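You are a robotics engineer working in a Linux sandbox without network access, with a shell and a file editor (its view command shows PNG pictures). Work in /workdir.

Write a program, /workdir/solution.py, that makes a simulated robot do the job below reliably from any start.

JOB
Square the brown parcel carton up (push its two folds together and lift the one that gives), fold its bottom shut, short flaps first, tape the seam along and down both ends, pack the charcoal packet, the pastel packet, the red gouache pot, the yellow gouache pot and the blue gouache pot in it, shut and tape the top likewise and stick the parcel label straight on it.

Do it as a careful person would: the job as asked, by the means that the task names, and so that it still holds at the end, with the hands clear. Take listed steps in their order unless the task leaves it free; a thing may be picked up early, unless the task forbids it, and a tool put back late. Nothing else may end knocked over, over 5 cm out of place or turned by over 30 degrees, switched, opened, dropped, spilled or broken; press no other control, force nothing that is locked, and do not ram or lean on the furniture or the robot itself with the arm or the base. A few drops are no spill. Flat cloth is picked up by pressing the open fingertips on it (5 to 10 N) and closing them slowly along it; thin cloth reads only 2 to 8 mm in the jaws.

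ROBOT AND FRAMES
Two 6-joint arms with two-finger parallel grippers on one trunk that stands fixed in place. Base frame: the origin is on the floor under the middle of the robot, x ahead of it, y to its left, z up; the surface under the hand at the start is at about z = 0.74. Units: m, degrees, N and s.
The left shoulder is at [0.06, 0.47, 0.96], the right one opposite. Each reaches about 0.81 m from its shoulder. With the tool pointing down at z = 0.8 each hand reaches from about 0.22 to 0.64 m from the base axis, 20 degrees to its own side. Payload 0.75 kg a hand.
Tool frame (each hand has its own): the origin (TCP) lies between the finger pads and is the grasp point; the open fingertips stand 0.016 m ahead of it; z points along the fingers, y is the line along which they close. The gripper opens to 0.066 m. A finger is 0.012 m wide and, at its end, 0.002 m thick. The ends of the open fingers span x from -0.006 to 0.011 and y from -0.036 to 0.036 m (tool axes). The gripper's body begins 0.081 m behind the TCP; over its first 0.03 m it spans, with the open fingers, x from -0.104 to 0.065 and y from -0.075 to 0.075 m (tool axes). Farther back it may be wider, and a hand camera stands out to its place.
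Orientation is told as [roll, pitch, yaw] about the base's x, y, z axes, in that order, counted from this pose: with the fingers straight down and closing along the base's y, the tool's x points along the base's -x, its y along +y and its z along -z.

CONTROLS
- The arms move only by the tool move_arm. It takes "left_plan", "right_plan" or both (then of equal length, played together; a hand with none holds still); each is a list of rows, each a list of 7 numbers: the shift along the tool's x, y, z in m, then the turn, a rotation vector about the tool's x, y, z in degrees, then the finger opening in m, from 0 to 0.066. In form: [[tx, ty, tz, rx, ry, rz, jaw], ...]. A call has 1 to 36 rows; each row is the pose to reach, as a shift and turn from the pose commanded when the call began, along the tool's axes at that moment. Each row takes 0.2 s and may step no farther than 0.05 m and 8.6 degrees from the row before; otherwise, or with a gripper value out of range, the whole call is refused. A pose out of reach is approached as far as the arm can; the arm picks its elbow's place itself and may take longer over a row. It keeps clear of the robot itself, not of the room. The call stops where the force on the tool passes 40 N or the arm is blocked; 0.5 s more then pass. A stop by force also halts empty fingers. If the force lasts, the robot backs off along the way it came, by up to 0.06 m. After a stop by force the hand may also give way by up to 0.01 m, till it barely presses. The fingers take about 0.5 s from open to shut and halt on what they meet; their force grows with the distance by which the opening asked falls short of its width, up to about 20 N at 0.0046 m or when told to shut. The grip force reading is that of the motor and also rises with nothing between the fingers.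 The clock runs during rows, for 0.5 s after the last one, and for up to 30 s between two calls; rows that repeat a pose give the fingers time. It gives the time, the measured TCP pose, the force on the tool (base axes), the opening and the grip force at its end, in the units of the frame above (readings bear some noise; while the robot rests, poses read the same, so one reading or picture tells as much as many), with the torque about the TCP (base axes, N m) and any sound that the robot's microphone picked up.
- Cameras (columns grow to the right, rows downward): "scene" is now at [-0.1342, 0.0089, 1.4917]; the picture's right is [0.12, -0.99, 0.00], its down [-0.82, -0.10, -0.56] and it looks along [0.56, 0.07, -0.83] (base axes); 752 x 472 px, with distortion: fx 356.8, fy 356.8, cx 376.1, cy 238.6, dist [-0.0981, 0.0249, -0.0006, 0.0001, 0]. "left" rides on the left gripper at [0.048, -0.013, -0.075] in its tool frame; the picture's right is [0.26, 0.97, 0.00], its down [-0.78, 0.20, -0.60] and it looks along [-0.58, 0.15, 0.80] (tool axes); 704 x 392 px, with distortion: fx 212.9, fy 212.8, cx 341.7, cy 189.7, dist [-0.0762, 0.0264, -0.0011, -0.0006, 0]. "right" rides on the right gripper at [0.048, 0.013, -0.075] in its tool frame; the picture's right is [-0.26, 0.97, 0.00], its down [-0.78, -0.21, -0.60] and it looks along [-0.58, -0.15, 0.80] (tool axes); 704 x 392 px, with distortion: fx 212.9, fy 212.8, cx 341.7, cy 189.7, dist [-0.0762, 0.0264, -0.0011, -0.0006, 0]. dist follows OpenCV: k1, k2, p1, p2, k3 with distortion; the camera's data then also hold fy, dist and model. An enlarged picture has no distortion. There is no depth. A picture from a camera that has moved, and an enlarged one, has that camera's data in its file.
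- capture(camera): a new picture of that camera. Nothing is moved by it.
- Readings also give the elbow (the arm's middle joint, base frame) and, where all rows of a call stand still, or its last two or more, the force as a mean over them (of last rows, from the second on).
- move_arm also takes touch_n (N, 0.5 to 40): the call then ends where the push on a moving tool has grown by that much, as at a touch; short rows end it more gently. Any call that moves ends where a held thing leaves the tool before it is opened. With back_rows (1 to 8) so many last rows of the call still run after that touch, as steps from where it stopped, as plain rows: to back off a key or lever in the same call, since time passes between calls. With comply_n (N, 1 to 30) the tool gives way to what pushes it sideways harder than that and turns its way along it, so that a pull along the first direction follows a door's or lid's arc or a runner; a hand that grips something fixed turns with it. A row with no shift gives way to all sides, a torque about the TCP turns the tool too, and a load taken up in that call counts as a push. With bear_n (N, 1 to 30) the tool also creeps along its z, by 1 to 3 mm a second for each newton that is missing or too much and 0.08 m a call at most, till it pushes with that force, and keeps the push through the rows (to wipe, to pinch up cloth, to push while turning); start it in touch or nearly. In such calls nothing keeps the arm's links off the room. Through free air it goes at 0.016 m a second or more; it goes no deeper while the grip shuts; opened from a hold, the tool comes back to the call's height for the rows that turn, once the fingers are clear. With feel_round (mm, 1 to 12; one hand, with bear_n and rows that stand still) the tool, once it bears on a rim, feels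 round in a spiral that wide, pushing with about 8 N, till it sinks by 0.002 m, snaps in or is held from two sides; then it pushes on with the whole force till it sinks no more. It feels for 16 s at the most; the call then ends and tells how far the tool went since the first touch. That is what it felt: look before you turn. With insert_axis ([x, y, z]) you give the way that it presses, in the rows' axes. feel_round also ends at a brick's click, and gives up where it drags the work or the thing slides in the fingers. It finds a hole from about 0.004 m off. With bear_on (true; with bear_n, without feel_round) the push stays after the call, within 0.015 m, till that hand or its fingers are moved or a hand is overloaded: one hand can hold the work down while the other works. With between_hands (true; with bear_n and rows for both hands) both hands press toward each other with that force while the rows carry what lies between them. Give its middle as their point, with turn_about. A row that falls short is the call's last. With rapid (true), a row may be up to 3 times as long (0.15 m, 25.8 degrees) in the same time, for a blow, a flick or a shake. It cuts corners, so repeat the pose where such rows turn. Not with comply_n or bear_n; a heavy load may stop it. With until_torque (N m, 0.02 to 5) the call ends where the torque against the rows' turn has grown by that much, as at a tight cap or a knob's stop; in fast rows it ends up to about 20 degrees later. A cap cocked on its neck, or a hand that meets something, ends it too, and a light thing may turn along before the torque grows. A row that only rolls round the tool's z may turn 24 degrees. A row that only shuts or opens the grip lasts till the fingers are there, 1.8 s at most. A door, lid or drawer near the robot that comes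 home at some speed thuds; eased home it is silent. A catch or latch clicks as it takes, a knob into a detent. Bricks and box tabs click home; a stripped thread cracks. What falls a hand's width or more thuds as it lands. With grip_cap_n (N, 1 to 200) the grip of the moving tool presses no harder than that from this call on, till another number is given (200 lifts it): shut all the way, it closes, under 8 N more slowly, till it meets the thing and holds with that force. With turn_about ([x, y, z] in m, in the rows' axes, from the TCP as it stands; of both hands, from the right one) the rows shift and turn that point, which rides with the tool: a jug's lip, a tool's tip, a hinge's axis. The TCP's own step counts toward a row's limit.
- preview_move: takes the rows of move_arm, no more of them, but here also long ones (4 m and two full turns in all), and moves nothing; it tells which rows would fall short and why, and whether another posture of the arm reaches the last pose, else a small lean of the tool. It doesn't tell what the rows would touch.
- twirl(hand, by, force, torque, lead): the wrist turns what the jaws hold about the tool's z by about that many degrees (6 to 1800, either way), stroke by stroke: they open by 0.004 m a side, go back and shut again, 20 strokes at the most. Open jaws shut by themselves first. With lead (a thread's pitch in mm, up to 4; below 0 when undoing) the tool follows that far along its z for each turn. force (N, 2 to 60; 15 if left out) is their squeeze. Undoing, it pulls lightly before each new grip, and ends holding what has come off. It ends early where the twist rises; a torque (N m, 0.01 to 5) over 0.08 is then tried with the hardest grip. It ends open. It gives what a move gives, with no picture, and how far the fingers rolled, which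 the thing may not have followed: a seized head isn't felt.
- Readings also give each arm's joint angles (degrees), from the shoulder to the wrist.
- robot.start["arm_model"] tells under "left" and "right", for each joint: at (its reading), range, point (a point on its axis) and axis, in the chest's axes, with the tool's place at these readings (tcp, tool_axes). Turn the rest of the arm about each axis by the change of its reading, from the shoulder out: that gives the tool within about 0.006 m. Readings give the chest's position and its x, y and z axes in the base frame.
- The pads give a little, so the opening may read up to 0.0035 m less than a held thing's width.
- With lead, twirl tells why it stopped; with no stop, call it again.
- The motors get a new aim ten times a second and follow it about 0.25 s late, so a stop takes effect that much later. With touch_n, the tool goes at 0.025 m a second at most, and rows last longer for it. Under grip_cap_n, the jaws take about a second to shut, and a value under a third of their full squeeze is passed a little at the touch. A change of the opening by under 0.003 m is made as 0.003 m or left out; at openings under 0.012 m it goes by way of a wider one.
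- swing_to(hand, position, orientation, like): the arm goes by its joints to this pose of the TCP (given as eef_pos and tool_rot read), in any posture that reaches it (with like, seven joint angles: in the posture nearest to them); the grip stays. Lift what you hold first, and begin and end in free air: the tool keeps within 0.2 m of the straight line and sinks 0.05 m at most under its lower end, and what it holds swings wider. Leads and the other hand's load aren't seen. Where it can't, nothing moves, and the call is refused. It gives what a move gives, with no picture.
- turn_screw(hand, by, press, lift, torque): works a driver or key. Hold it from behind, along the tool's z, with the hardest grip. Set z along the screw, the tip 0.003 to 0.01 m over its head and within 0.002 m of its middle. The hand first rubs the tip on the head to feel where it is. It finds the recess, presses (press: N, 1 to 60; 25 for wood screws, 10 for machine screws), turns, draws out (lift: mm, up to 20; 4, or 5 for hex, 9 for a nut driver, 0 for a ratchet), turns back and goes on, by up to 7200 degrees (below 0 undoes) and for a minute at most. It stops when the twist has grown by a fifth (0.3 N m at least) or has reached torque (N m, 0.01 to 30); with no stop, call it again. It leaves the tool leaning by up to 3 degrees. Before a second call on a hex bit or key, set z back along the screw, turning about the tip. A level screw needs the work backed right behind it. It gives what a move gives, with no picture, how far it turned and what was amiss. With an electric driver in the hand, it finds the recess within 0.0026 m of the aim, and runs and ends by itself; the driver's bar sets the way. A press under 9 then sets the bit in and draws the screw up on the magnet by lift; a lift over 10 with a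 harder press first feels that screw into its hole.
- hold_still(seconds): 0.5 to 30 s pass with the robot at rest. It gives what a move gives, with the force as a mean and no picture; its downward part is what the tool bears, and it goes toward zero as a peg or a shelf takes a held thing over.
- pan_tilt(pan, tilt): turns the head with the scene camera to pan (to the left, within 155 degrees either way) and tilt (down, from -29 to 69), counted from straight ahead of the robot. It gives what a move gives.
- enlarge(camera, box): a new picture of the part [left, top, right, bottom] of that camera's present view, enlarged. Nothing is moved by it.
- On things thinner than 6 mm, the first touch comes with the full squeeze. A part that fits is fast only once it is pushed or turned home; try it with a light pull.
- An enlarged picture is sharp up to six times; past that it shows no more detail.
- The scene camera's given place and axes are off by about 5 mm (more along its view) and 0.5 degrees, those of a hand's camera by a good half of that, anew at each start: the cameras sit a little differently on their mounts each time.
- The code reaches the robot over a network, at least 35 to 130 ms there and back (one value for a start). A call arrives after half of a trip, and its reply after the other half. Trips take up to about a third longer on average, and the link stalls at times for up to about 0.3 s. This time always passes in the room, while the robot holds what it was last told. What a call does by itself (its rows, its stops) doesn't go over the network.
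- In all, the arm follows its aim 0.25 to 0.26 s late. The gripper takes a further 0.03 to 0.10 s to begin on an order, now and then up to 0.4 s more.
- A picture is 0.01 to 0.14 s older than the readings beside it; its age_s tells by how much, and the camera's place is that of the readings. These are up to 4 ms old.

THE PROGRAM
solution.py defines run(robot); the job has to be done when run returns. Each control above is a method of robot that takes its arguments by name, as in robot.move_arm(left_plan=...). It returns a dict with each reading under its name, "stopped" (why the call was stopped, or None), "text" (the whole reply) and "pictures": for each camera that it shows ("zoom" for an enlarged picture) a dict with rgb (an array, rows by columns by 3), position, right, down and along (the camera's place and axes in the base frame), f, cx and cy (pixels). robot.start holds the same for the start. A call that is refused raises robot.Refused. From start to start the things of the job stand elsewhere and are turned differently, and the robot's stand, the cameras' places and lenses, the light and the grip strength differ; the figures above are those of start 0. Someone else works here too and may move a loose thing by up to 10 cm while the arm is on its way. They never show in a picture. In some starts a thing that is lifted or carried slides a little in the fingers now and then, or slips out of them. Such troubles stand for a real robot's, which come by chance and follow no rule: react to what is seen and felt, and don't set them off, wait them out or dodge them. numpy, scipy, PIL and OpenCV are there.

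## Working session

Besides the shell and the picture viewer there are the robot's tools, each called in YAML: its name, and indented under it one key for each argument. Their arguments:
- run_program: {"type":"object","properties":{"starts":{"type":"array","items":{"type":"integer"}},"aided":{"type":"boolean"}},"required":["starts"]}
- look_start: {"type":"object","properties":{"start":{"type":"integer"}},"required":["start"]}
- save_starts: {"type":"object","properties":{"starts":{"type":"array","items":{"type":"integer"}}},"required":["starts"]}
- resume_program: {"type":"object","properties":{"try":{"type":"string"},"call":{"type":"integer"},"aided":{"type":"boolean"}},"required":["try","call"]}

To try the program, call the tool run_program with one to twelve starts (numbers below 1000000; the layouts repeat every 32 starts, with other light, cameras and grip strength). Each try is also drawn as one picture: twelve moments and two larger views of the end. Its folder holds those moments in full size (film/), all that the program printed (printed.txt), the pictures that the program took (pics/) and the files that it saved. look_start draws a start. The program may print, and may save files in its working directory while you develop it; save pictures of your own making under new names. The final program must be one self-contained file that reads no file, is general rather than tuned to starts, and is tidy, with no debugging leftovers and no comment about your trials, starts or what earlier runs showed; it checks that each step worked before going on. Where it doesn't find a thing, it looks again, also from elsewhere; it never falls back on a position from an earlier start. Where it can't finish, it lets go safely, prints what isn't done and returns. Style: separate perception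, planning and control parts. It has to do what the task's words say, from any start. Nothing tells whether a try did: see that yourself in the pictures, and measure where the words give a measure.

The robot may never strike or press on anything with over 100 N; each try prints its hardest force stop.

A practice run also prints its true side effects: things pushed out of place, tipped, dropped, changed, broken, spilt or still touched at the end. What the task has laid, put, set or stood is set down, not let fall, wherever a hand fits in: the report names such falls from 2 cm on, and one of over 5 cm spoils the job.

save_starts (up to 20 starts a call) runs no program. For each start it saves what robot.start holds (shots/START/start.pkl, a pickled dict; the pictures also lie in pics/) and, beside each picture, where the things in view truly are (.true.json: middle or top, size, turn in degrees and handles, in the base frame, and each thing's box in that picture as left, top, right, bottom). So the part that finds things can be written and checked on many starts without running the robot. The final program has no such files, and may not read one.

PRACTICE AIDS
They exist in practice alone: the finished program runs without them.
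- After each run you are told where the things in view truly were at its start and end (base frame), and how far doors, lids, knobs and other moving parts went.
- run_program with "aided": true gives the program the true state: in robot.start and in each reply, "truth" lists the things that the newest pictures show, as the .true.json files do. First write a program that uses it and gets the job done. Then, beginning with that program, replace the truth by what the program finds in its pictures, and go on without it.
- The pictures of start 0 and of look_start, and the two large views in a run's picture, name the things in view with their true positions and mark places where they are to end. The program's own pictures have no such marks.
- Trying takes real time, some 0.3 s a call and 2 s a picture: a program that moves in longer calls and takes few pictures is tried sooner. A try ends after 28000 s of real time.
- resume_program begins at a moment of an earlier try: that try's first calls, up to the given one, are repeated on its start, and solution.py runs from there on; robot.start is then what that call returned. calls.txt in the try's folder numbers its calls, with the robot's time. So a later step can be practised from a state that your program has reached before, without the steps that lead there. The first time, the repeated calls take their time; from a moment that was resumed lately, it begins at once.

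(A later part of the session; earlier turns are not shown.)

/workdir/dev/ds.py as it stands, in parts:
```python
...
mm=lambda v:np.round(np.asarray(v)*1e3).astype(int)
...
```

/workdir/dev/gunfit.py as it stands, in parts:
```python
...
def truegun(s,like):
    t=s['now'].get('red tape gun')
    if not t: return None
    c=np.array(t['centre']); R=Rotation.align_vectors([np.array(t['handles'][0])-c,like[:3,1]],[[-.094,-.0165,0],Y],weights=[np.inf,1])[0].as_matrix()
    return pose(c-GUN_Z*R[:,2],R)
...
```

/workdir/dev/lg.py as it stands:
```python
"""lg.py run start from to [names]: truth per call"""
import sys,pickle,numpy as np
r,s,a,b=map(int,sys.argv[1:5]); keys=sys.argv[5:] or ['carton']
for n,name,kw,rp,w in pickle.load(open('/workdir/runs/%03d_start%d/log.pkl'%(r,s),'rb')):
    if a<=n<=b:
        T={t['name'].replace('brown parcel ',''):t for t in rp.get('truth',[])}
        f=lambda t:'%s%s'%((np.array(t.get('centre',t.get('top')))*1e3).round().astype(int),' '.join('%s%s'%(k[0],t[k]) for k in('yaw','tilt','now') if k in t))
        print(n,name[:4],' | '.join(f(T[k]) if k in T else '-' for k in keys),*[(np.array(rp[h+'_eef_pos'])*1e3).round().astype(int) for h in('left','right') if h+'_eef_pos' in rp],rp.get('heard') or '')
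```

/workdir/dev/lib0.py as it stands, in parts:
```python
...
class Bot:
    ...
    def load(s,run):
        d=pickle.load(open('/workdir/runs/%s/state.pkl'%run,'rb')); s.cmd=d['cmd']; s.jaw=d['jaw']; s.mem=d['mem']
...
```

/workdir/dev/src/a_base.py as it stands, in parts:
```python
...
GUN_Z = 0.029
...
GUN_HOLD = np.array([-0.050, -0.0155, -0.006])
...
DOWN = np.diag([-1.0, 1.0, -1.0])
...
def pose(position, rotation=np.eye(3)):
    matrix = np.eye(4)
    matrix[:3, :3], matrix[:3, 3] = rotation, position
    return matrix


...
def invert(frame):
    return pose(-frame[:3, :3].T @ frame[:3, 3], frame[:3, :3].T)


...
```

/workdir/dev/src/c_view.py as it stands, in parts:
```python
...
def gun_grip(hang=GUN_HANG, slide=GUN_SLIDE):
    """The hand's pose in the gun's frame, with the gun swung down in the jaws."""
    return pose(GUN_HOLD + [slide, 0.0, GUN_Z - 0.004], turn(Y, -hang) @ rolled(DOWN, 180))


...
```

```bash
cd /workdir/dev; python3 - <<'EOF'
from gunfit import *
def scan(r,st,a,b,every=1):
    L=pickle.load(open('/workdir/runs/%03d_start%d/log.pkl'%(r,st),'rb')); out=[]
    for n,name,kw,rp,w in L:
        T={t['name']:t for t in rp.get('truth',[])}
        if a<=n<=b and name=='move_arm' and 'red tape gun' in T:
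            M=pose(rp['right_eef_pos'],Rotation.from_euler('xyz',rp['right_tool_rot'],degrees=True).as_matrix()@DOWN)
            G=truegun(dict(now=T),M@invert(gun_grip())); K=invert(G)@M
            out.append('%d t%d %s h%d w%.1f %s'%(n,rp['t'],mm(K[:3,3]-GUN_HOLD-GUN_Z*Z)[::2],np.degrees(np.arctan2(K[0,2],-K[2,2])),rp['right_grip_width']*1e3,'STOP' if rp['stopped'] else ''))
    print(' | '.join(out[::every]+out[-3:]))
scan(66,5,700,830,9)
EOF
python3 lg.py 66 5 827 832 'red tape gun'; python3 lg.py 66 3 340 346 'charcoal packet' 'pastel packet'; python3 lg.py 66 9 378 387 'red gouache pot' ; grep -A3 "red gouache pot found" ../runs/066_start9/out.txt | cut -c1-150 | head -8
```

```text
700 t1449 [-1 -7] h49 w22.0  | 709 t1458 [-2 -6] h46 w22.6  | 719 t1471 [-2 -7] h47 w22.1  | 728 t1485 [-5 -8] h45 w22.0  | 738 t1497 [-10  -8] h41 w23.8  | 747 t1507 [-10  -8] h33 w24.8  | 759 t1527 [-4 -8] h48 w21.8  | 768 t1536 [-4 -8] h47 w23.3  | 778 t1547 [-6 -9] h47 w21.8  | 787 t1559 [-6 -9] h47 w22.2  | 799 t1573 [-6 -9] h48 w21.8  | 808 t1582 [-6 -8] h47 w23.2  | 818 t1593 [-8 -9] h48 w22.2  | 827 t1602 [ -8 -10] h47 w22.3  | 828 t1603 [-9 -9] h46 w24.7  | 829 t1606 [-14  -9] h42 w34.9  | 830 t1608 [-38 -15] h52 w20.8 STOP
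827 move [ 531 -195  948]y159.0 t89 [402 -12 868] [ 528 -173 1007] 
828 move [ 517 -185  948]y-54.0 t88 [402 -12 868] [ 506 -158 1006] 
829 move [ 485 -163  956]y-51.0 t78 [400 -14 868] [ 458 -122 1006] 
830 move [ 431 -115  987]y123.0 t95 [399 -14 868] [ 438 -104 1078] 
831 move [ 431 -115  987]y123.0 t95 [399 -14 868] [ 438 -104 1078] 
832 move [ 421 -112  976]y134.0 t90 [401 -13 868] [ 439 -105 1079] rip
340 move [374 101 759]y172.0 t0 | [332 392 759]y102.0 t0 [333 391 824] [ 384 -439 1082] 
341 move [374 101 759]y172.0 t0 | [332 392 759]y102.0 t0 [334 395 772] [ 384 -439 1082] 
342 move [374 101 759]y172.0 t0 | [332 392 759]y102.0 t0 [333 396 771] [ 384 -439 1082] 
343 move [374 101 759]y172.0 t0 | [330 394 759]y102.0 t0 [331 393 864] [ 384 -439 1082] 
344 move [374 101 759]y172.0 t0 | [330 394 759]y102.0 t0 [331 393 864] [ 383 -439 1082] 
345 move [374 101 759]y172.0 t0 | [330 394 759]y102.0 t0 [332 394 864] [ 383 -439 1082] 
346 move [374 101 759]y172.0 t0 | [330 394 759]y102.0 t0 [330 398 985] [ 383 -439 1083] 
378 enla [569 380 774]y75.0 t0 
379 enla [569 380 774]y75.0 t0 
380 enla [569 380 774]y75.0 t0 
381 move [569 380 774]y75.0 t0 [ 361  489 1069] [ 377 -436 1087] 
382 move [569 380 774]y75.0 t0 [573 379 986] [ 377 -436 1087] 
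383 enla [569 380 774]y75.0 t0 
384 move [541 369 774]y74.0 t0 [572 375 841] [ 377 -436 1088] 
385 move [541 369 774]y74.0 t0 [573 375 792] [ 377 -436 1088] 
386 move [534 367 774]y78.0 t0 [575 376 790] [ 377 -436 1088] 
387 move [534 368 774]y79.0 t0 [574 376 790] [ 377 -436 1088] 
red gouache pot found [572 385 748] y0 true red gouache pot [541 369 774] y74.0 t0
[386] grip l p[573 386 789] e[ 1  0 -1] w0
  !! TROUBLE 386 the red gouache pot is not in the jaws
   seen Carton [357  49] -99 [-28. -26.] 1.0 0.92 | true in [353  42 748] y-98.0
red gouache pot found [531 372 748] y0 true red gouache pot [531 368 774] y78.0 t0
[399] grip l p[531 370 782] e[ 0 -2  3] w42
[413] set l p[407  40 776] e[ 1 -1  8] w42
    in box [-1 48  4] y -63 t 0 | told [ 1 51  5] box [353  43] -98
```

```bash
cd /workdir; wc -l dev/src/*.py; cat dev/src/e_job.py
```

```text
   158 dev/src/a_base.py
   374 dev/src/b_control.py
   615 dev/src/c_view.py
   461 dev/src/d_plan.py
   656 dev/src/e_job.py
  2264 total


# ======================================================================================
# The job
# ======================================================================================

WORK_AREA = {FLAT_CARTON: ([0.37, 0.03], 0.17), GUN: ([0.38, -0.27], 0.16), LABEL: ([0.42, -0.42], 0.15),
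             **{good: ([0.41, 0.41], 0.2) for good in GOODS}}
TRIES = 5


class Job:
    """Each step begins with a look, so that it can be tried again after any trouble."""

    def __init__(self, robot):
        self.arms = Arms(robot)
        self.eyes = Eyes(self.arms)
        self.gun = self.gun_home = self.gun_rest = self.hang = self.grip = self.carton = None
        self.untaped = []
        self.failures = 0

    def steps(self):
        return [("calibrating", self.calibrate),
                ("drawing the tape gun aside", self.draw_gun_aside),
                ("squaring the carton", self.square),
                ("standing it bottom up", partial(self.stand_up, standing(FOLDING_PLACE, BOTTOM_UP_Z))),
                ("shutting and taping the bottom", partial(self.seal, FOLDING_PLACE, BOTTOM_TAPING_PLACE)),
                ("tipping the carton over", self.tip_over),
                ("standing it upright", partial(self.stand_up, standing(PACKING_PLACE, UPRIGHT_Z))),
                ("spreading its flaps", partial(self.spread_long_flaps, PACKING_PLACE)),
                *[(f"packing the {good.name}", partial(self.pack, good)) for good in GOODS],
                ("shutting and taping the top", partial(self.seal, PACKING_PLACE, TOP_TAPING_PLACE)),
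                ("putting the tape gun back", self.return_gun),
                ("sticking the label on", self.stick_label),
                ("pressing the label down", self.press_label)]

    def attempt(self, step):
        for self.failures in range(TRIES):
            try:
                if self.failures:
                    self.withdraw()
                return step()
            except Trouble as trouble:
                print('  !! TROUBLE', DEV.n, trouble)
                last = trouble
                if isinstance(trouble, Slipped):
                    self.hold_gun(None)
        with suppress(Trouble):
            self.withdraw()
        raise last

    def withdraw(self):
        """Puts the gun down, lets go of the carton and takes the hands out of the way."""
        arms = self.arms
        if self.grip is not None:
            self.put_gun_down()
        arms.busy.clear()
        working = [hand for hand in HANDS if not arms.parked(hand)]
        if working:
            arms.grip({hand: min(arms.width(hand) + 0.015, JAW_OPEN) for hand in working})
        for hand in working:
            arms.move({hand: away(hand, arms.wanted(hand))})
        self.park()

    def reach(self, paths):
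        """Brings hands to the start of their paths."""
        for hand, path in paths.items():
            self.arms.travel(hand, path)

    def park(self, hands=HANDS):
        for hand in hands:
            self.arms.park(hand)

    def hover(self, thing, frame, paths_for):
        """Brings the hands near a thing, and again if it has been moved meanwhile. Gives its frame."""
        for _ in range(TRIES):
            self.reach(paths_for(frame))
            before, frame = frame, self.eyes.find(thing, frame[:2, 3])
            if close(before, frame, 0.015, 10) and not self.arms.parked(*paths_for(frame)):
                return frame
            print('  !! MOVED', thing.name, fr(before), fr(frame), tru(thing.name))
        raise Trouble(f"the {thing.name} does not stay put")

    def look_at_carton(self, *other_states):
        self.park()
        self.carton = self.eyes.find_carton(self.carton, *other_states)
        return self.carton.frame

    def go_to_carton(self, jaws, paths):
        """Brings the hands to the start of their paths, and makes sure that the carton is still there."""
        self.arms.grip(jaws)
        self.reach(paths)
        seen = self.eyes.carton(self.carton)
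        if seen is not None and not close(seen.frame, self.carton.frame, 0.02, 10):
            raise Trouble("the carton has been moved")

    # Getting ready --------------------------------------------------------------------

    def calibrate(self):
        arms, eyes = self.arms, self.eyes
        arms.grip({hand: JAW_OPEN for hand in HANDS})
        for hand in HANDS:
            arms.synchronise(hand)
            arms.glide(hand, [PARK_JOINTS])
        eyes.turn_head(0)
        eyes.learn_table_hue()
        for hand in HANDS:
            seen = 0
            for joints in SURVEY_POSTURES:
                arms.glide(hand, [joints, joints])
                seen += eyes.sight_fingertips(hand)
            arms.glide(hand, [PARK_JOINTS])
            if seen < len(SURVEY_POSTURES):
                raise Trouble(f"the {hand} fingertips are not to be seen")
        if eyes.update_calibration() > 0.002:
            raise Trouble("the camera and the arms do not agree")

    def feel_table(self, hand, tool):
        """Touches the table from just above it, and corrects the calibration by what is felt."""
        arms = self.arms
        corners = tip_corners(JAW_OPEN)
        arms.follow({hand: raised(tool, TABLE_Z + 0.002 - place(tool, corners)[:, 2].min())}, step=0.01)
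        if arms.feel_down(hand) and place(arms.measured(hand), corners)[:, 2].min() < TABLE_Z + 0.0055:
            self.eyes.calibration.touches += [(hand, arms.told(hand), corners, TABLE_Z)] * 3
            self.eyes.update_calibration()
        arms.move({hand: raised(tool, 0.015)}, step=0.01)

    def draw_gun_aside(self):
        self.gun = self.eyes.find(GUN, *WORK_AREA[GUN])
        self.gun_rest = gun_aside(self.eyes.room([place(self.gun, corners) for corners in GUN_BULK]))
        self.draw_gun(self.gun_rest)

    def return_gun(self):
        self.bring_carton(LABELLING_PLACE, 0.02, 8)
        self.gun = self.eyes.find(GUN, self.gun[:2, 3])
        self.draw_gun(self.gun_home)

    def draw_gun(self, goal):
        """Slides the lying gun over the table."""
        self.grasp_gun(drawing_hold, FULL_GRIP, [drawing_hold(goal)])
        self.arms.follow({RIGHT: drawing_hold(goal)}, step=0.012)
        self.let_go_of_gun()
        self.gun = self.eyes.find(GUN, goal[:2, 3])
        if not close(self.gun, goal, 0.02, 12):
            raise Trouble("the gun has not come along")

    def settle_gun(self):
        """Sees to it that the gun lies at its resting place, between the carton and the label feeder."""
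        self.gun = self.eyes.find(GUN, self.gun_rest[:2, 3])
        print('   gun at', fr(self.gun), 'rest', fr(self.gun_rest), tru('red tape gun'))
        if not close(self.gun, self.gun_rest, 0.014, 8):
            self.draw_gun(self.gun_rest)

    def grasp_gun(self, hold, force, later):
        """Takes the lying gun by its handle, in a posture that also suits later poses."""
        arms = self.arms
        arms.grip({RIGHT: JAW_OPEN})
        self.gun = self.hover(GUN, self.gun, lambda gun: {RIGHT: [raised(gun_hold(gun), 0.1), hold(gun), *later]})
        self.gun_home = self.gun if self.gun_home is None else self.gun_home
        arms.follow({RIGHT: [raised(gun_hold(self.gun), 0.05), hold(self.gun)]}, step=0.015)
        arms.grip({RIGHT: 0.0}, force)
        if abs(arms.width(RIGHT) - HANDLE_WIDTH) > 0.005:
            raise Trouble("the gun's handle is not in the jaws")

    def let_go_of_gun(self):
        self.hold_gun(None)
        self.arms.grip({RIGHT: JAW_OPEN})
        self.arms.follow({RIGHT: raised(self.arms.wanted(RIGHT), np.clip(0.95 - self.arms.wanted(RIGHT)[2, 3], 0.02, 0.12))})
        self.arms.park(RIGHT)

    # Squaring -------------------------------------------------------------------------

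    def square(self):
        if self.carton is None or self.carton.angle < 15:
            self.carton = Tube.of(self.lay_carton_ready(), 2)
        self.open_carton(self.carton.flat, max(self.carton.angle - 8, 2), FOLD_HEIGHTS[self.failures])
        self.look_at_carton(*[Tube.of(self.carton.flat, angle) for angle in (2, 30)])
        if self.carton.angle < 55:
            raise Trouble("the carton does not stay open")

    def lay_carton_ready(self):
        """Slides the flat carton to where the fingers can get at both folds. Gives its frame."""
        arms, eyes = self.arms, self.eyes
        arms.grip({hand: JAW_OPEN for hand in HANDS})
        flat = eyes.find(FLAT_CARTON, *WORK_AREA[FLAT_CARTON])
        goal = squaring_place(eyes.room(FLAT_CARTON.at(flat)))
        for attempt in range(TRIES):
            if close(flat, goal, 0.008 + 0.004 * attempt, 3 + attempt):
                return flat
            flat = self.hover(FLAT_CARTON, flat, lambda frame: both(on_flat_carton, [frame, frame, goal], [0.08, 0, 0]))
            arms.follow(both(on_flat_carton, [flat] * 2, [0.02, -0.004]), step=0.012)
            arms.follow(both(on_flat_carton, [goal], [-0.004]), step=0.012, angle=2)
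            arms.follow(both(on_flat_carton, [goal], [0.08]))
            flat = eyes.find(FLAT_CARTON, goal[:2, 3], 0.15)
            print('flat', fr(flat), 'goal', fr(goal))
        raise Trouble("the flat carton cannot be slid into the clear")

    def open_carton(self, flat, start, height):
        """Pushes the folds together and lifts the right one, to well beyond square for the creases to set."""
        arms, flat_still = self.arms, start < 5
        heights = {LEFT: 0.0, RIGHT: height}

        def folds(angles, squeezes=(None,)):
            return both(lambda hand, angle, squeeze: at_fold(hand, flat, angle, squeeze, heights[hand]),
                        angles, itertools.cycle(squeezes))

        def squeezed():
            return (arms.lag(RIGHT) - arms.lag(LEFT)) @ flat[:3, 0]

        beside = {hand: path[0] for hand, path in folds([start], [-0.012]).items()}
        later = folds(np.linspace(start, OVERBEND, 6))
        self.go_to_carton({hand: JAW_OPEN for hand in HANDS}, {hand: [raised(beside[hand], 0.08)] + later[hand] for hand in HANDS})
        arms.follow({hand: raised(beside[hand], 0.02) for hand in HANDS})
        for hand in HANDS if flat_still else [LEFT]:
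            self.feel_table(hand, beside[hand])
        for gap in np.linspace(0.012, 0.003, 6):
            arms.follow(folds([start], [-gap]), step=0.005, hold=1)
            for hand in HANDS:
                excess = arms.measured(hand)[2, 3] - beside[hand][2, 3]
                heights[hand] -= np.clip(excess, -0.001, 0.002) * (abs(excess) > 0.0007)
            print('   z', [round((arms.measured(hand)[2, 3] - beside[hand][2, 3]) * 1e3, 1) for hand in HANDS], end='')
        arms.follow(folds([start]), step=0.005, hold=1)
        show(arms, 'pre'); angles('wall')
        angle = start
        for rising in np.array_split(np.arange(start + 2, 91, 2), 5):
            if squeezed() > 0.05 or angle < 40 and flat_still and squeezed() < 0.012:
                break
            arms.follow(folds(rising), step=0.012)
            show(arms, 'th%d' % rising[-1]); angles('wall')
            angle = rising[-1]
        else:
            arms.follow(folds(np.arange(90, OVERBEND + 1, 5)), step=0.012)
            show(arms, 'over'); angles('wall')
            arms.wait(30)
            back = np.arange(OVERBEND - 5, 84, -5)
            arms.follow(folds(back, np.interp(back, [90, 110], [0.002, 0.007])), step=0.015)
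            start = angle = 85
        if angle > start:
            arms.follow(folds(np.linspace(angle, start, 8), [0.004]), step=0.015)
        arms.follow({hand: off_fold(hand, arms.wanted(hand), flat) for hand in HANDS}, step=0.012)
        self.carton = Tube.of(flat, 75)
        angles('wall')

    # Moving the carton ----------------------------------------------------------------

    def stand_up(self, goal):
        """Takes the lying carton by its near short flaps, squares it and stands it up."""
        if isinstance(self.carton, Tube):
            self.look_at_carton()
            lying = self.carton
            try:
                self.carry_by_flaps(standing_up(replace(lying, angle=90).frame, goal), lying.angle)
            finally:
                self.withdraw()
                self.look_at_carton(Carton(goal), lying)
        if isinstance(self.carton, Tube):
            raise Trouble("the carton is still lying")

    def carry_by_flaps(self, frames, angle=90.0):
        """Pinches both short flaps, takes the carton through the frames and leaves it there."""
        arms, carton, count = self.arms, self.carton.frame, len(frames)
        approach = both(round_short_flap, [raised(carton, 0.06), carton, carton], [angle] * 3, [0] * 3, [0.065, 0.05, 0])
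        carrying = both(round_short_flap, frames, [90] * count, [0, 0] + [10] * (count - 2))
        self.go_to_carton({hand: 0.055 for hand in HANDS}, {hand: approach[hand] + carrying[hand] for hand in HANDS})
        arms.follow(approach, step=0.02)
        arms.grip({hand: 0.0 for hand in HANDS}, GENTLE_GRIP)
        show(arms, 'pinch'); angles('wall')
        if not all(0.001 < arms.width(hand) < 0.007 for hand in HANDS):
            raise Trouble("a flap is not in the jaws")
        arms.follow(carrying, step=0.016, angle=3.5, despite_slip=True)
        show(arms, 'down'); angles('wall')
        arms.grip({hand: PUSHING_JAW for hand in HANDS})
        arms.follow(both(round_short_flap, frames[-1:], [90], [10], [0.055]))
        self.park()

    def carry_by_walls(self, hold, frames):
        """Squeezes the carton between the hands, takes it through the frames and leaves it there."""
        arms, frame = self.arms, self.carton.frame

        def holding(frames, gap):
            return both(hold.at, frames, [gap] * len(frames))

        approach = {hand: hold.way_to(hand, frame) for hand in HANDS}
        self.go_to_carton({hand: hold.jaw for hand in HANDS},
                          {hand: approach[hand] + holding(frames, 0.0)[hand] for hand in HANDS})
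        arms.follow(approach)
        gap = -hold.squeeze
        arms.follow(holding([frame], gap), step=0.008, hold=1)
        for first in range(0, len(frames), 4):
            give = (arms.lag(RIGHT) - arms.lag(LEFT)) @ frame[:3, 0] / 2
            print(DEV.n, 'carry %d gap %d give %d' % (first, gap * 1e3, give * 1e3), holdrep(arms))
            if first and give < 0.3 * hold.squeeze:
                break
            gap = np.clip(gap + give - hold.squeeze, -hold.squeeze - 0.012, -hold.squeeze + 0.004)
            arms.follow(holding(frames[first:first + 4], gap), step=0.015, angle=3.5)
            frame = frames[first:first + 4][-1]
        arms.follow(holding([frame], 0.015), step=0.012)
        arms.follow({hand: hold.way_to(hand, frame)[::-1] for hand in HANDS})
        self.park()

    def bring_carton(self, spot, distance, angle):
        """Sees to it that the standing carton is near enough to a place."""
< truncated lines 310-375 >
...the hands between them."""
        self.bring_carton(spot, 0.03, 12)
        if max(self.carton.long) < -12:
            return
        arms, carton = self.arms, self.carton.frame
        outward = np.linspace(-22, 72, 12)
        paths = both(spreading, [raised(carton, 0.05)] + [carton] * 12, np.r_[outward[0], outward])
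        self.go_to_carton({hand: 0.0 for hand in HANDS}, paths)
        arms.follow(paths, step=0.015)
        show(arms, 'spread')
        arms.follow(both(spreading, [carton] * 3 + [raised(carton, 0.05)], [50, 30, 10, 0]))
        self.carton = replace(self.carton, long=(-SPREAD, -SPREAD))
        self.look_at_carton()
        angles('flap')
        if max(self.carton.long) > -8:
            raise Trouble("a long flap still stands in the way")

    def fold_long_flaps(self):
        """Folds the long flaps shut, and leaves the left hand holding both down."""
        arms, carton = self.arms, self.carton.frame
        start = min(*self.carton.long, 0)
        inward = np.linspace(start - 10, 90, 14)
        paths = both(on_long_flap, [raised(carton, 0.08)] + [carton] * 15, np.r_[inward[0], inward[0], inward],
                     [0.3 * start / 1000 - 0.012] * 2 + [0.0] * 14)
        self.go_to_carton({LEFT: HOLDING_JAW, RIGHT: PUSHING_JAW}, paths)
        arms.follow(paths, step=0.015, tries=1)
        self.carton = replace(self.carton, long=(60, 60))
        arms.follow(both(on_long_flap, [carton], [90], [0.014]), step=0.005, hold=10)
        show(arms, 'long'); angles('flap')
        arms.follow({LEFT: [on_long_flap(LEFT, carton, 90, 0.008), astride_seam(carton, 0.008), astride_seam(carton, 0.016)]},
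                    step=0.012)
        arms.busy.add(LEFT)
        arms.follow({RIGHT: raised(on_long_flap(RIGHT, carton, 90), 0.06)})
        arms.park(RIGHT)
        show(arms, 'astride'); angles('flap')
        if arms.lag(LEFT)[2] > 0.028:
            raise Trouble("the long flaps do not shut")
        self.carton = replace(self.carton, long=(90, 90))
        seen = self.eyes.carton(self.carton)
        self.carton = seen or self.carton

    # Packing --------------------------------------------------------------------------

    def pack(self, good):
        """Takes one of the goods from the board, and sets it down in its slot."""
        self.bring_carton(PACKING_PLACE, 0.03, 14)
        arms, eyes, carton, grip = self.arms, self.eyes, self.carton.frame, goods_grip(good, self.failures > 0)
        others = [eyes.spot(other, *WORK_AREA[other]) for other in GOODS[GOODS.index(good) + 1:]]
        found = eyes.find(good, *WORK_AREA[good])
        if within(carton, found):
            return
        way_in = [frame @ grip for frame in into_slot(good, carton)]

        def way_down(frame):
            hold = goods_hold(good, frame, carton, [other for other in others if other is not None]) @ grip
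            return [raised(hold, CLEAR_OF_FLAPS - frame[2, 3]), raised(hold, 0.05), hold]

        arms.grip({LEFT: JAW_OPEN})
        found = self.hover(good, found, lambda frame: {LEFT: way_down(frame) + way_down(frame)[:1] + way_in})
        high, above, hold = way_down(found)
        arms.follow({LEFT: [high, above]}, hold=1)
        arms.take_up_lag(LEFT)
        arms.follow({LEFT: hold}, step=0.012)
        print(good.name, 'found', fr(found), 'true', tru(good.name))
        arms.grip({LEFT: 0.0}, GENTLE_GRIP)
        show(arms, 'grip', [LEFT])
        if not 0.034 < arms.width(LEFT) < 0.056:
            raise Trouble(f"the {good.name} is not in the jaws")
        try:
            arms.follow({LEFT: [high, *way_in[:3]]}, step=0.02, hold=1)
        except Slipped:
            raise
        except Trouble:
            arms.follow({LEFT: [way_in[0], high, hold]})
            raise
        arms.take_up_lag(LEFT)
        arms.follow({LEFT: raised(way_in[3], 0.003 + 0.012 * (self.failures > 0))}, step=0.008)
        arms.feel_down(LEFT, 0.008 + 0.012 * (self.failures > 0))
        show(arms, 'set', [LEFT]); inhand(self, good, grip)
        arms.grip({LEFT: arms.width(LEFT) + 0.009})
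        arms.follow({LEFT: [raised(way_in[3], 0.03), way_in[1], way_in[0]]}, step=0.015)
        inhand(self, good, grip)

    # Taping ---------------------------------------------------------------------------

    def take_gun(self):
        """Lifts the gun in a light grip, so that it swings down onto its rest, and then grips it hard."""
        arms, carton = self.arms, self.carton.frame
        later = way_to_seam(self.gun, carton) + [gun_on(carton, *waypoint) for stroke in STROKES for waypoint in stroke.coming]
        for _ in range(TRIES):
            self.grasp_gun(gun_hold, SWINGING_GRIP, lifting(self.gun) + [frame @ gun_grip() for frame in later])
            self.hold_gun((GUN_HANG, GUN_SLIDE))
            try:
                arms.follow({RIGHT: lifting(self.gun)}, step=0.015, hold=3)
                arms.grip({RIGHT: 0.0}, FULL_GRIP)
                show(arms, 'lifted', [RIGHT], True)
                return self.move_gun(way_to_seam(self.gun, carton))
            except Slipped:
                self.let_go_of_gun()
                self.settle_gun()
        raise Trouble("the gun keeps slipping out of the jaws")

    def hold_gun(self, hang):
        """Notes how the gun hangs in the right hand, or with None that it does not."""
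        self.hang, self.grip = hang, None if hang is None else gun_grip(*hang)
        self.arms.load[RIGHT] = NO_LOAD if hang is None else (GUN_MASS, place(invert(self.grip), GUN_WEIGHT_AT))
        (self.arms.busy.discard if hang is None else self.arms.busy.add)(RIGHT)

    def look_at_held_gun(self, sideways):
        """How far the gun has slid along its handle shows only where the camera sees it from the side."""
        seen = self.eyes.held_gun(self.hang, (5, 0.008 * sideways))
        self.hold_gun(self.hang if seen is None else seen)

    def move_gun(self, frames, **options):
        self.arms.follow({RIGHT: [frame @ self.grip for frame in frames]}, **options)

    def roll(self, waypoints, aside=0.0, **options):
        seam = self.carton.frame @ pose(aside * Y)
        self.move_gun([gun_on(seam, *waypoint) for waypoint in waypoints], **options)

    def roller_lag(self):
        roller = place(invert(self.grip), ROLLER)
        return place(self.arms.measured(RIGHT), roller) - place(self.arms.wanted(RIGHT), roller)

    def stroke(self, stroke, aside):
        """Lays tape along one face, pressing till it is heard to come off the roll. False if it never is."""
        arms, pressing, rolling = self.arms, np.array(stroke.pressing, float), np.array(stroke.rolling)
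        normal = unit(self.carton.frame[:3, :3] @ (pressing[0] * -X if pressing[0] else Z))
        self.roll(stroke.coming, aside, step=0.015)
        arms.anchor(RIGHT)
        self.look_at_held_gun(sideways=False)
        depth, heard = -0.016, arms.sounds.count("rip")
        self.roll([stroke.coming[-1], rolling[0] + depth * pressing], aside, step=0.01, hold=1)
        arms.take_up_lag(RIGHT)
        while True:
            depth += np.clip(0.5 * (FIRM_LAG - self.roller_lag() @ normal), 0.003, 0.005)
            self.roll([rolling[0] + depth * pressing], aside, step=0.005, hold=1)
            if depth > 0.04 or arms.sounds.count("rip") > heard or self.roller_lag() @ normal > FIRM_LAG:
                break
        depth += stroke.extra
        for waypoint in rolling:
            self.roll([waypoint + depth * pressing], aside, step=0.007, angle=3)
            if waypoint[1] < 0.02: rep = gunrep(self, waypoint + depth * pressing)
            depth += np.clip(FIRM_LAG - self.roller_lag() @ normal, 0.0, 0.002)
        print(rep, 'depth', mm(depth), 'rips', arms.sounds.count('rip') - heard, 'aside', mm(aside))
        self.roll(stroke.leaving, aside, step=0.012)
        return arms.sounds.count("rip") > heard

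    def tape(self):
        """Tapes the seam that the left hand holds shut, and goes again over what is seen to have stayed bare."""
        arms, carton = self.arms, self.carton.frame
        misses, astride = {stroke: 0 for stroke in STROKES}, True
        for _ in range(TRIES):
            self.look_at_held_gun(sideways=True)
            for stroke in list(self.untaped):
                if stroke in STROKES[2:] and astride:
                    if ALONG_FAR_HALF in self.untaped:
                        break
                    arms.follow({LEFT: [astride_seam(carton, -0.02), beside_seam(carton, -0.02), beside_seam(carton, 0.016)]},
                                step=0.015)
                    astride = False
                if self.stroke(stroke, SIDESTEPS[misses[stroke] % len(SIDESTEPS)]):
                    self.untaped.remove(stroke)
                else:
                    misses[stroke] += 1
            self.move_gun(off_carton(carton, arms.wanted(RIGHT) @ invert(self.grip)) + [beyond_carton(carton)])
            self.review_tape(self.eyes.look(place(carton, LID * Z), 0.17), STROKES[1:])
            if not self.untaped:
                return

    def review_tape(self, view, strokes):
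        """Notes which of the strokes a picture shows to be done, and which not."""
        for stroke in strokes:
            shown = [taped(view, self.carton.frame, spot) for spot in stroke.spots]
            print('   tape', STROKES.index(stroke), ''.join({None: '?', True: '#', False: '.'}[s] for s in shown))
            if False in shown:
                self.untaped = [other for other in STROKES if other is stroke or other in self.untaped]
            elif None not in shown and stroke in self.untaped:
                self.untaped.remove(stroke)

    def inspect_tape(self):
        """Looks over the whole length of the tape, with the hands off the carton."""
        arms, carton = self.arms, self.look_at_carton(*self.carton.sprung())
        self.review_tape(self.eyes.look(place(carton, LID * Z), 0.17), STROKES[1:])
        way = behind_far_wall(carton)
        arms.grip({RIGHT: JAW_OPEN})
        arms.travel(RIGHT, way)
        arms.follow({RIGHT: way})
        self.review_tape(self.eyes.look_from(RIGHT), STROKES[:1])
        arms.follow({RIGHT: way[0]})
        self.park()
        if self.untaped:
            raise Trouble("the tape has not taken all along")

    def put_gun_down(self):
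        """Stands the gun on its roller and lowers the handle, in a light grip that lets it swing back."""
        arms, carton = self.arms, self.carton.frame
        way = way_to_seam(self.gun_rest, carton)[::-1]
        self.move_gun(off_carton(carton, arms.wanted(RIGHT) @ invert(self.grip)) + way[:1])
        self.look_at_held_gun(sideways=True)
        self.move_gun(way)
        touching_down, *lowering = laying_down(self.gun_rest, *self.hang)
        arms.follow({RIGHT: [raised(touching_down, 0.09), raised(touching_down, 0.01)]})
        arms.follow({RIGHT: raised(touching_down, -0.004)}, step=0.005)
        arms.grip({RIGHT: 0.0}, SWINGING_GRIP)
        arms.load[RIGHT] = NO_LOAD
        arms.follow({RIGHT: lowering}, step=0.012)
        show(arms, 'flat', [RIGHT]); print(tru('red tape gun'))
        self.let_go_of_gun()

    # Labelling ------------------------------------------------------------------------

    def peel_label(self, later):
        """Pinches the end of the label that stands out from its feeder, and peels it off."""
        arms = self.arms
        arms.grip({RIGHT: 0.03})
        label = self.hover(LABEL, self.eyes.find(LABEL, *WORK_AREA[LABEL]),
                           lambda frame: {RIGHT: to_label(frame) + peeling(frame) + later})
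        arms.follow({RIGHT: to_label(label)[:3]}, step=0.015, hold=1)
        arms.take_up_lag(RIGHT)
        arms.follow({RIGHT: to_label(label)[2:]}, step=0.008, hold=1)
        arms.grip({RIGHT: 0.0}, FULL_GRIP)
        arms.busy.add(RIGHT)
        arms.follow({RIGHT: peeling(label)}, step=0.008)
        pic(self, 'peeled')

    def stick_label(self):
        spot = label_place(self.look_at_carton())
        if not (self.failures and self.eyes.stuck_label(spot) is not None):
            self.peel_label([frame @ label_grip() for frame in [raised(laying(spot)[0], 0.06)] + laying(spot)])
            self.carton = self.eyes.carton(self.carton) or self.carton
            self.lay_label(label_place(self.carton.frame))

    def lay_label(self, spot):
        """Lays the label on from its free end, which the left hand then holds while the right one lets go."""
        arms, eyes, grip, frames = self.arms, self.eyes, label_grip(), laying(spot)
        arms.follow({RIGHT: raised(frames[0], 0.06) @ grip})
        for height in (0.035, 0.018):
            arms.follow({RIGHT: raised(frames[0], height) @ grip}, step=0.008, hold=1)
            arms.take_up_lag(RIGHT)
            pic(self, 'hover')
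            seen = eyes.held_label()
            if seen is None and eyes.spot(LABEL, *WORK_AREA[LABEL]) is not None:
                raise Trouble("the label has stayed on its feeder")
            grip = grip if seen is None else seen
        arms.follow({RIGHT: [frame @ grip for frame in [raised(frames[0], 0.012)] + frames]}, step=0.005)
        pic(self, 'laid')
        pressing = [on_label(spot, 0.015, depth, PUSHING_JAW) for depth in (-0.08, -0.01, 0.006)]
        arms.grip({LEFT: PUSHING_JAW})
        arms.travel(LEFT, pressing)
        arms.follow({LEFT: pressing}, step=0.012)
        arms.busy.discard(RIGHT)
        arms.grip({RIGHT: 0.012})
        arms.follow({RIGHT: off_label(arms.wanted(RIGHT), spot)}, step=0.006)
        pic(self, 'off')
        arms.follow({LEFT: pressing[0]})

    def press_label(self):
        """Presses the label down spot by spot, and checks that it lies straight."""
        arms, label = self.arms, self.find_stuck_label()
        for jaw in (0.022, 0.056):
            dabs = dabbing(label, jaw)
            arms.grip({LEFT: jaw})
            arms.travel(LEFT, [raised(dabs[0][0], 0.05), *dabs[0], *dabs[-1]])
            for over, on in dabs:
                arms.follow({LEFT: [raised(arms.wanted(LEFT), 0.015), over, on]}, step=0.012, hold=1)
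            show(arms, 'dab', [LEFT])
            arms.follow({LEFT: raised(arms.wanted(LEFT), 0.06)})
        if not close(self.find_stuck_label(), label_place(self.carton.frame), 0.03, 6):
            raise Trouble("the label is not straight")
        print(lab(), truebox())

    def find_stuck_label(self):
        label = self.eyes.stuck_label(label_place(self.look_at_carton()))
        if label is None:
            raise Trouble("the label is not on the carton")
        return label


def run(robot):
    job = Job(robot)
    steps = job.steps()
    for index, (name, step) in enumerate(steps):
        try:
            job.attempt(step)
        except Trouble as trouble:
            print(f"Stopped because {trouble}. Not done: {', '.join(name for name, _ in steps[index:])}.")
            return
    print("The parcel is packed, taped and labelled.")
```

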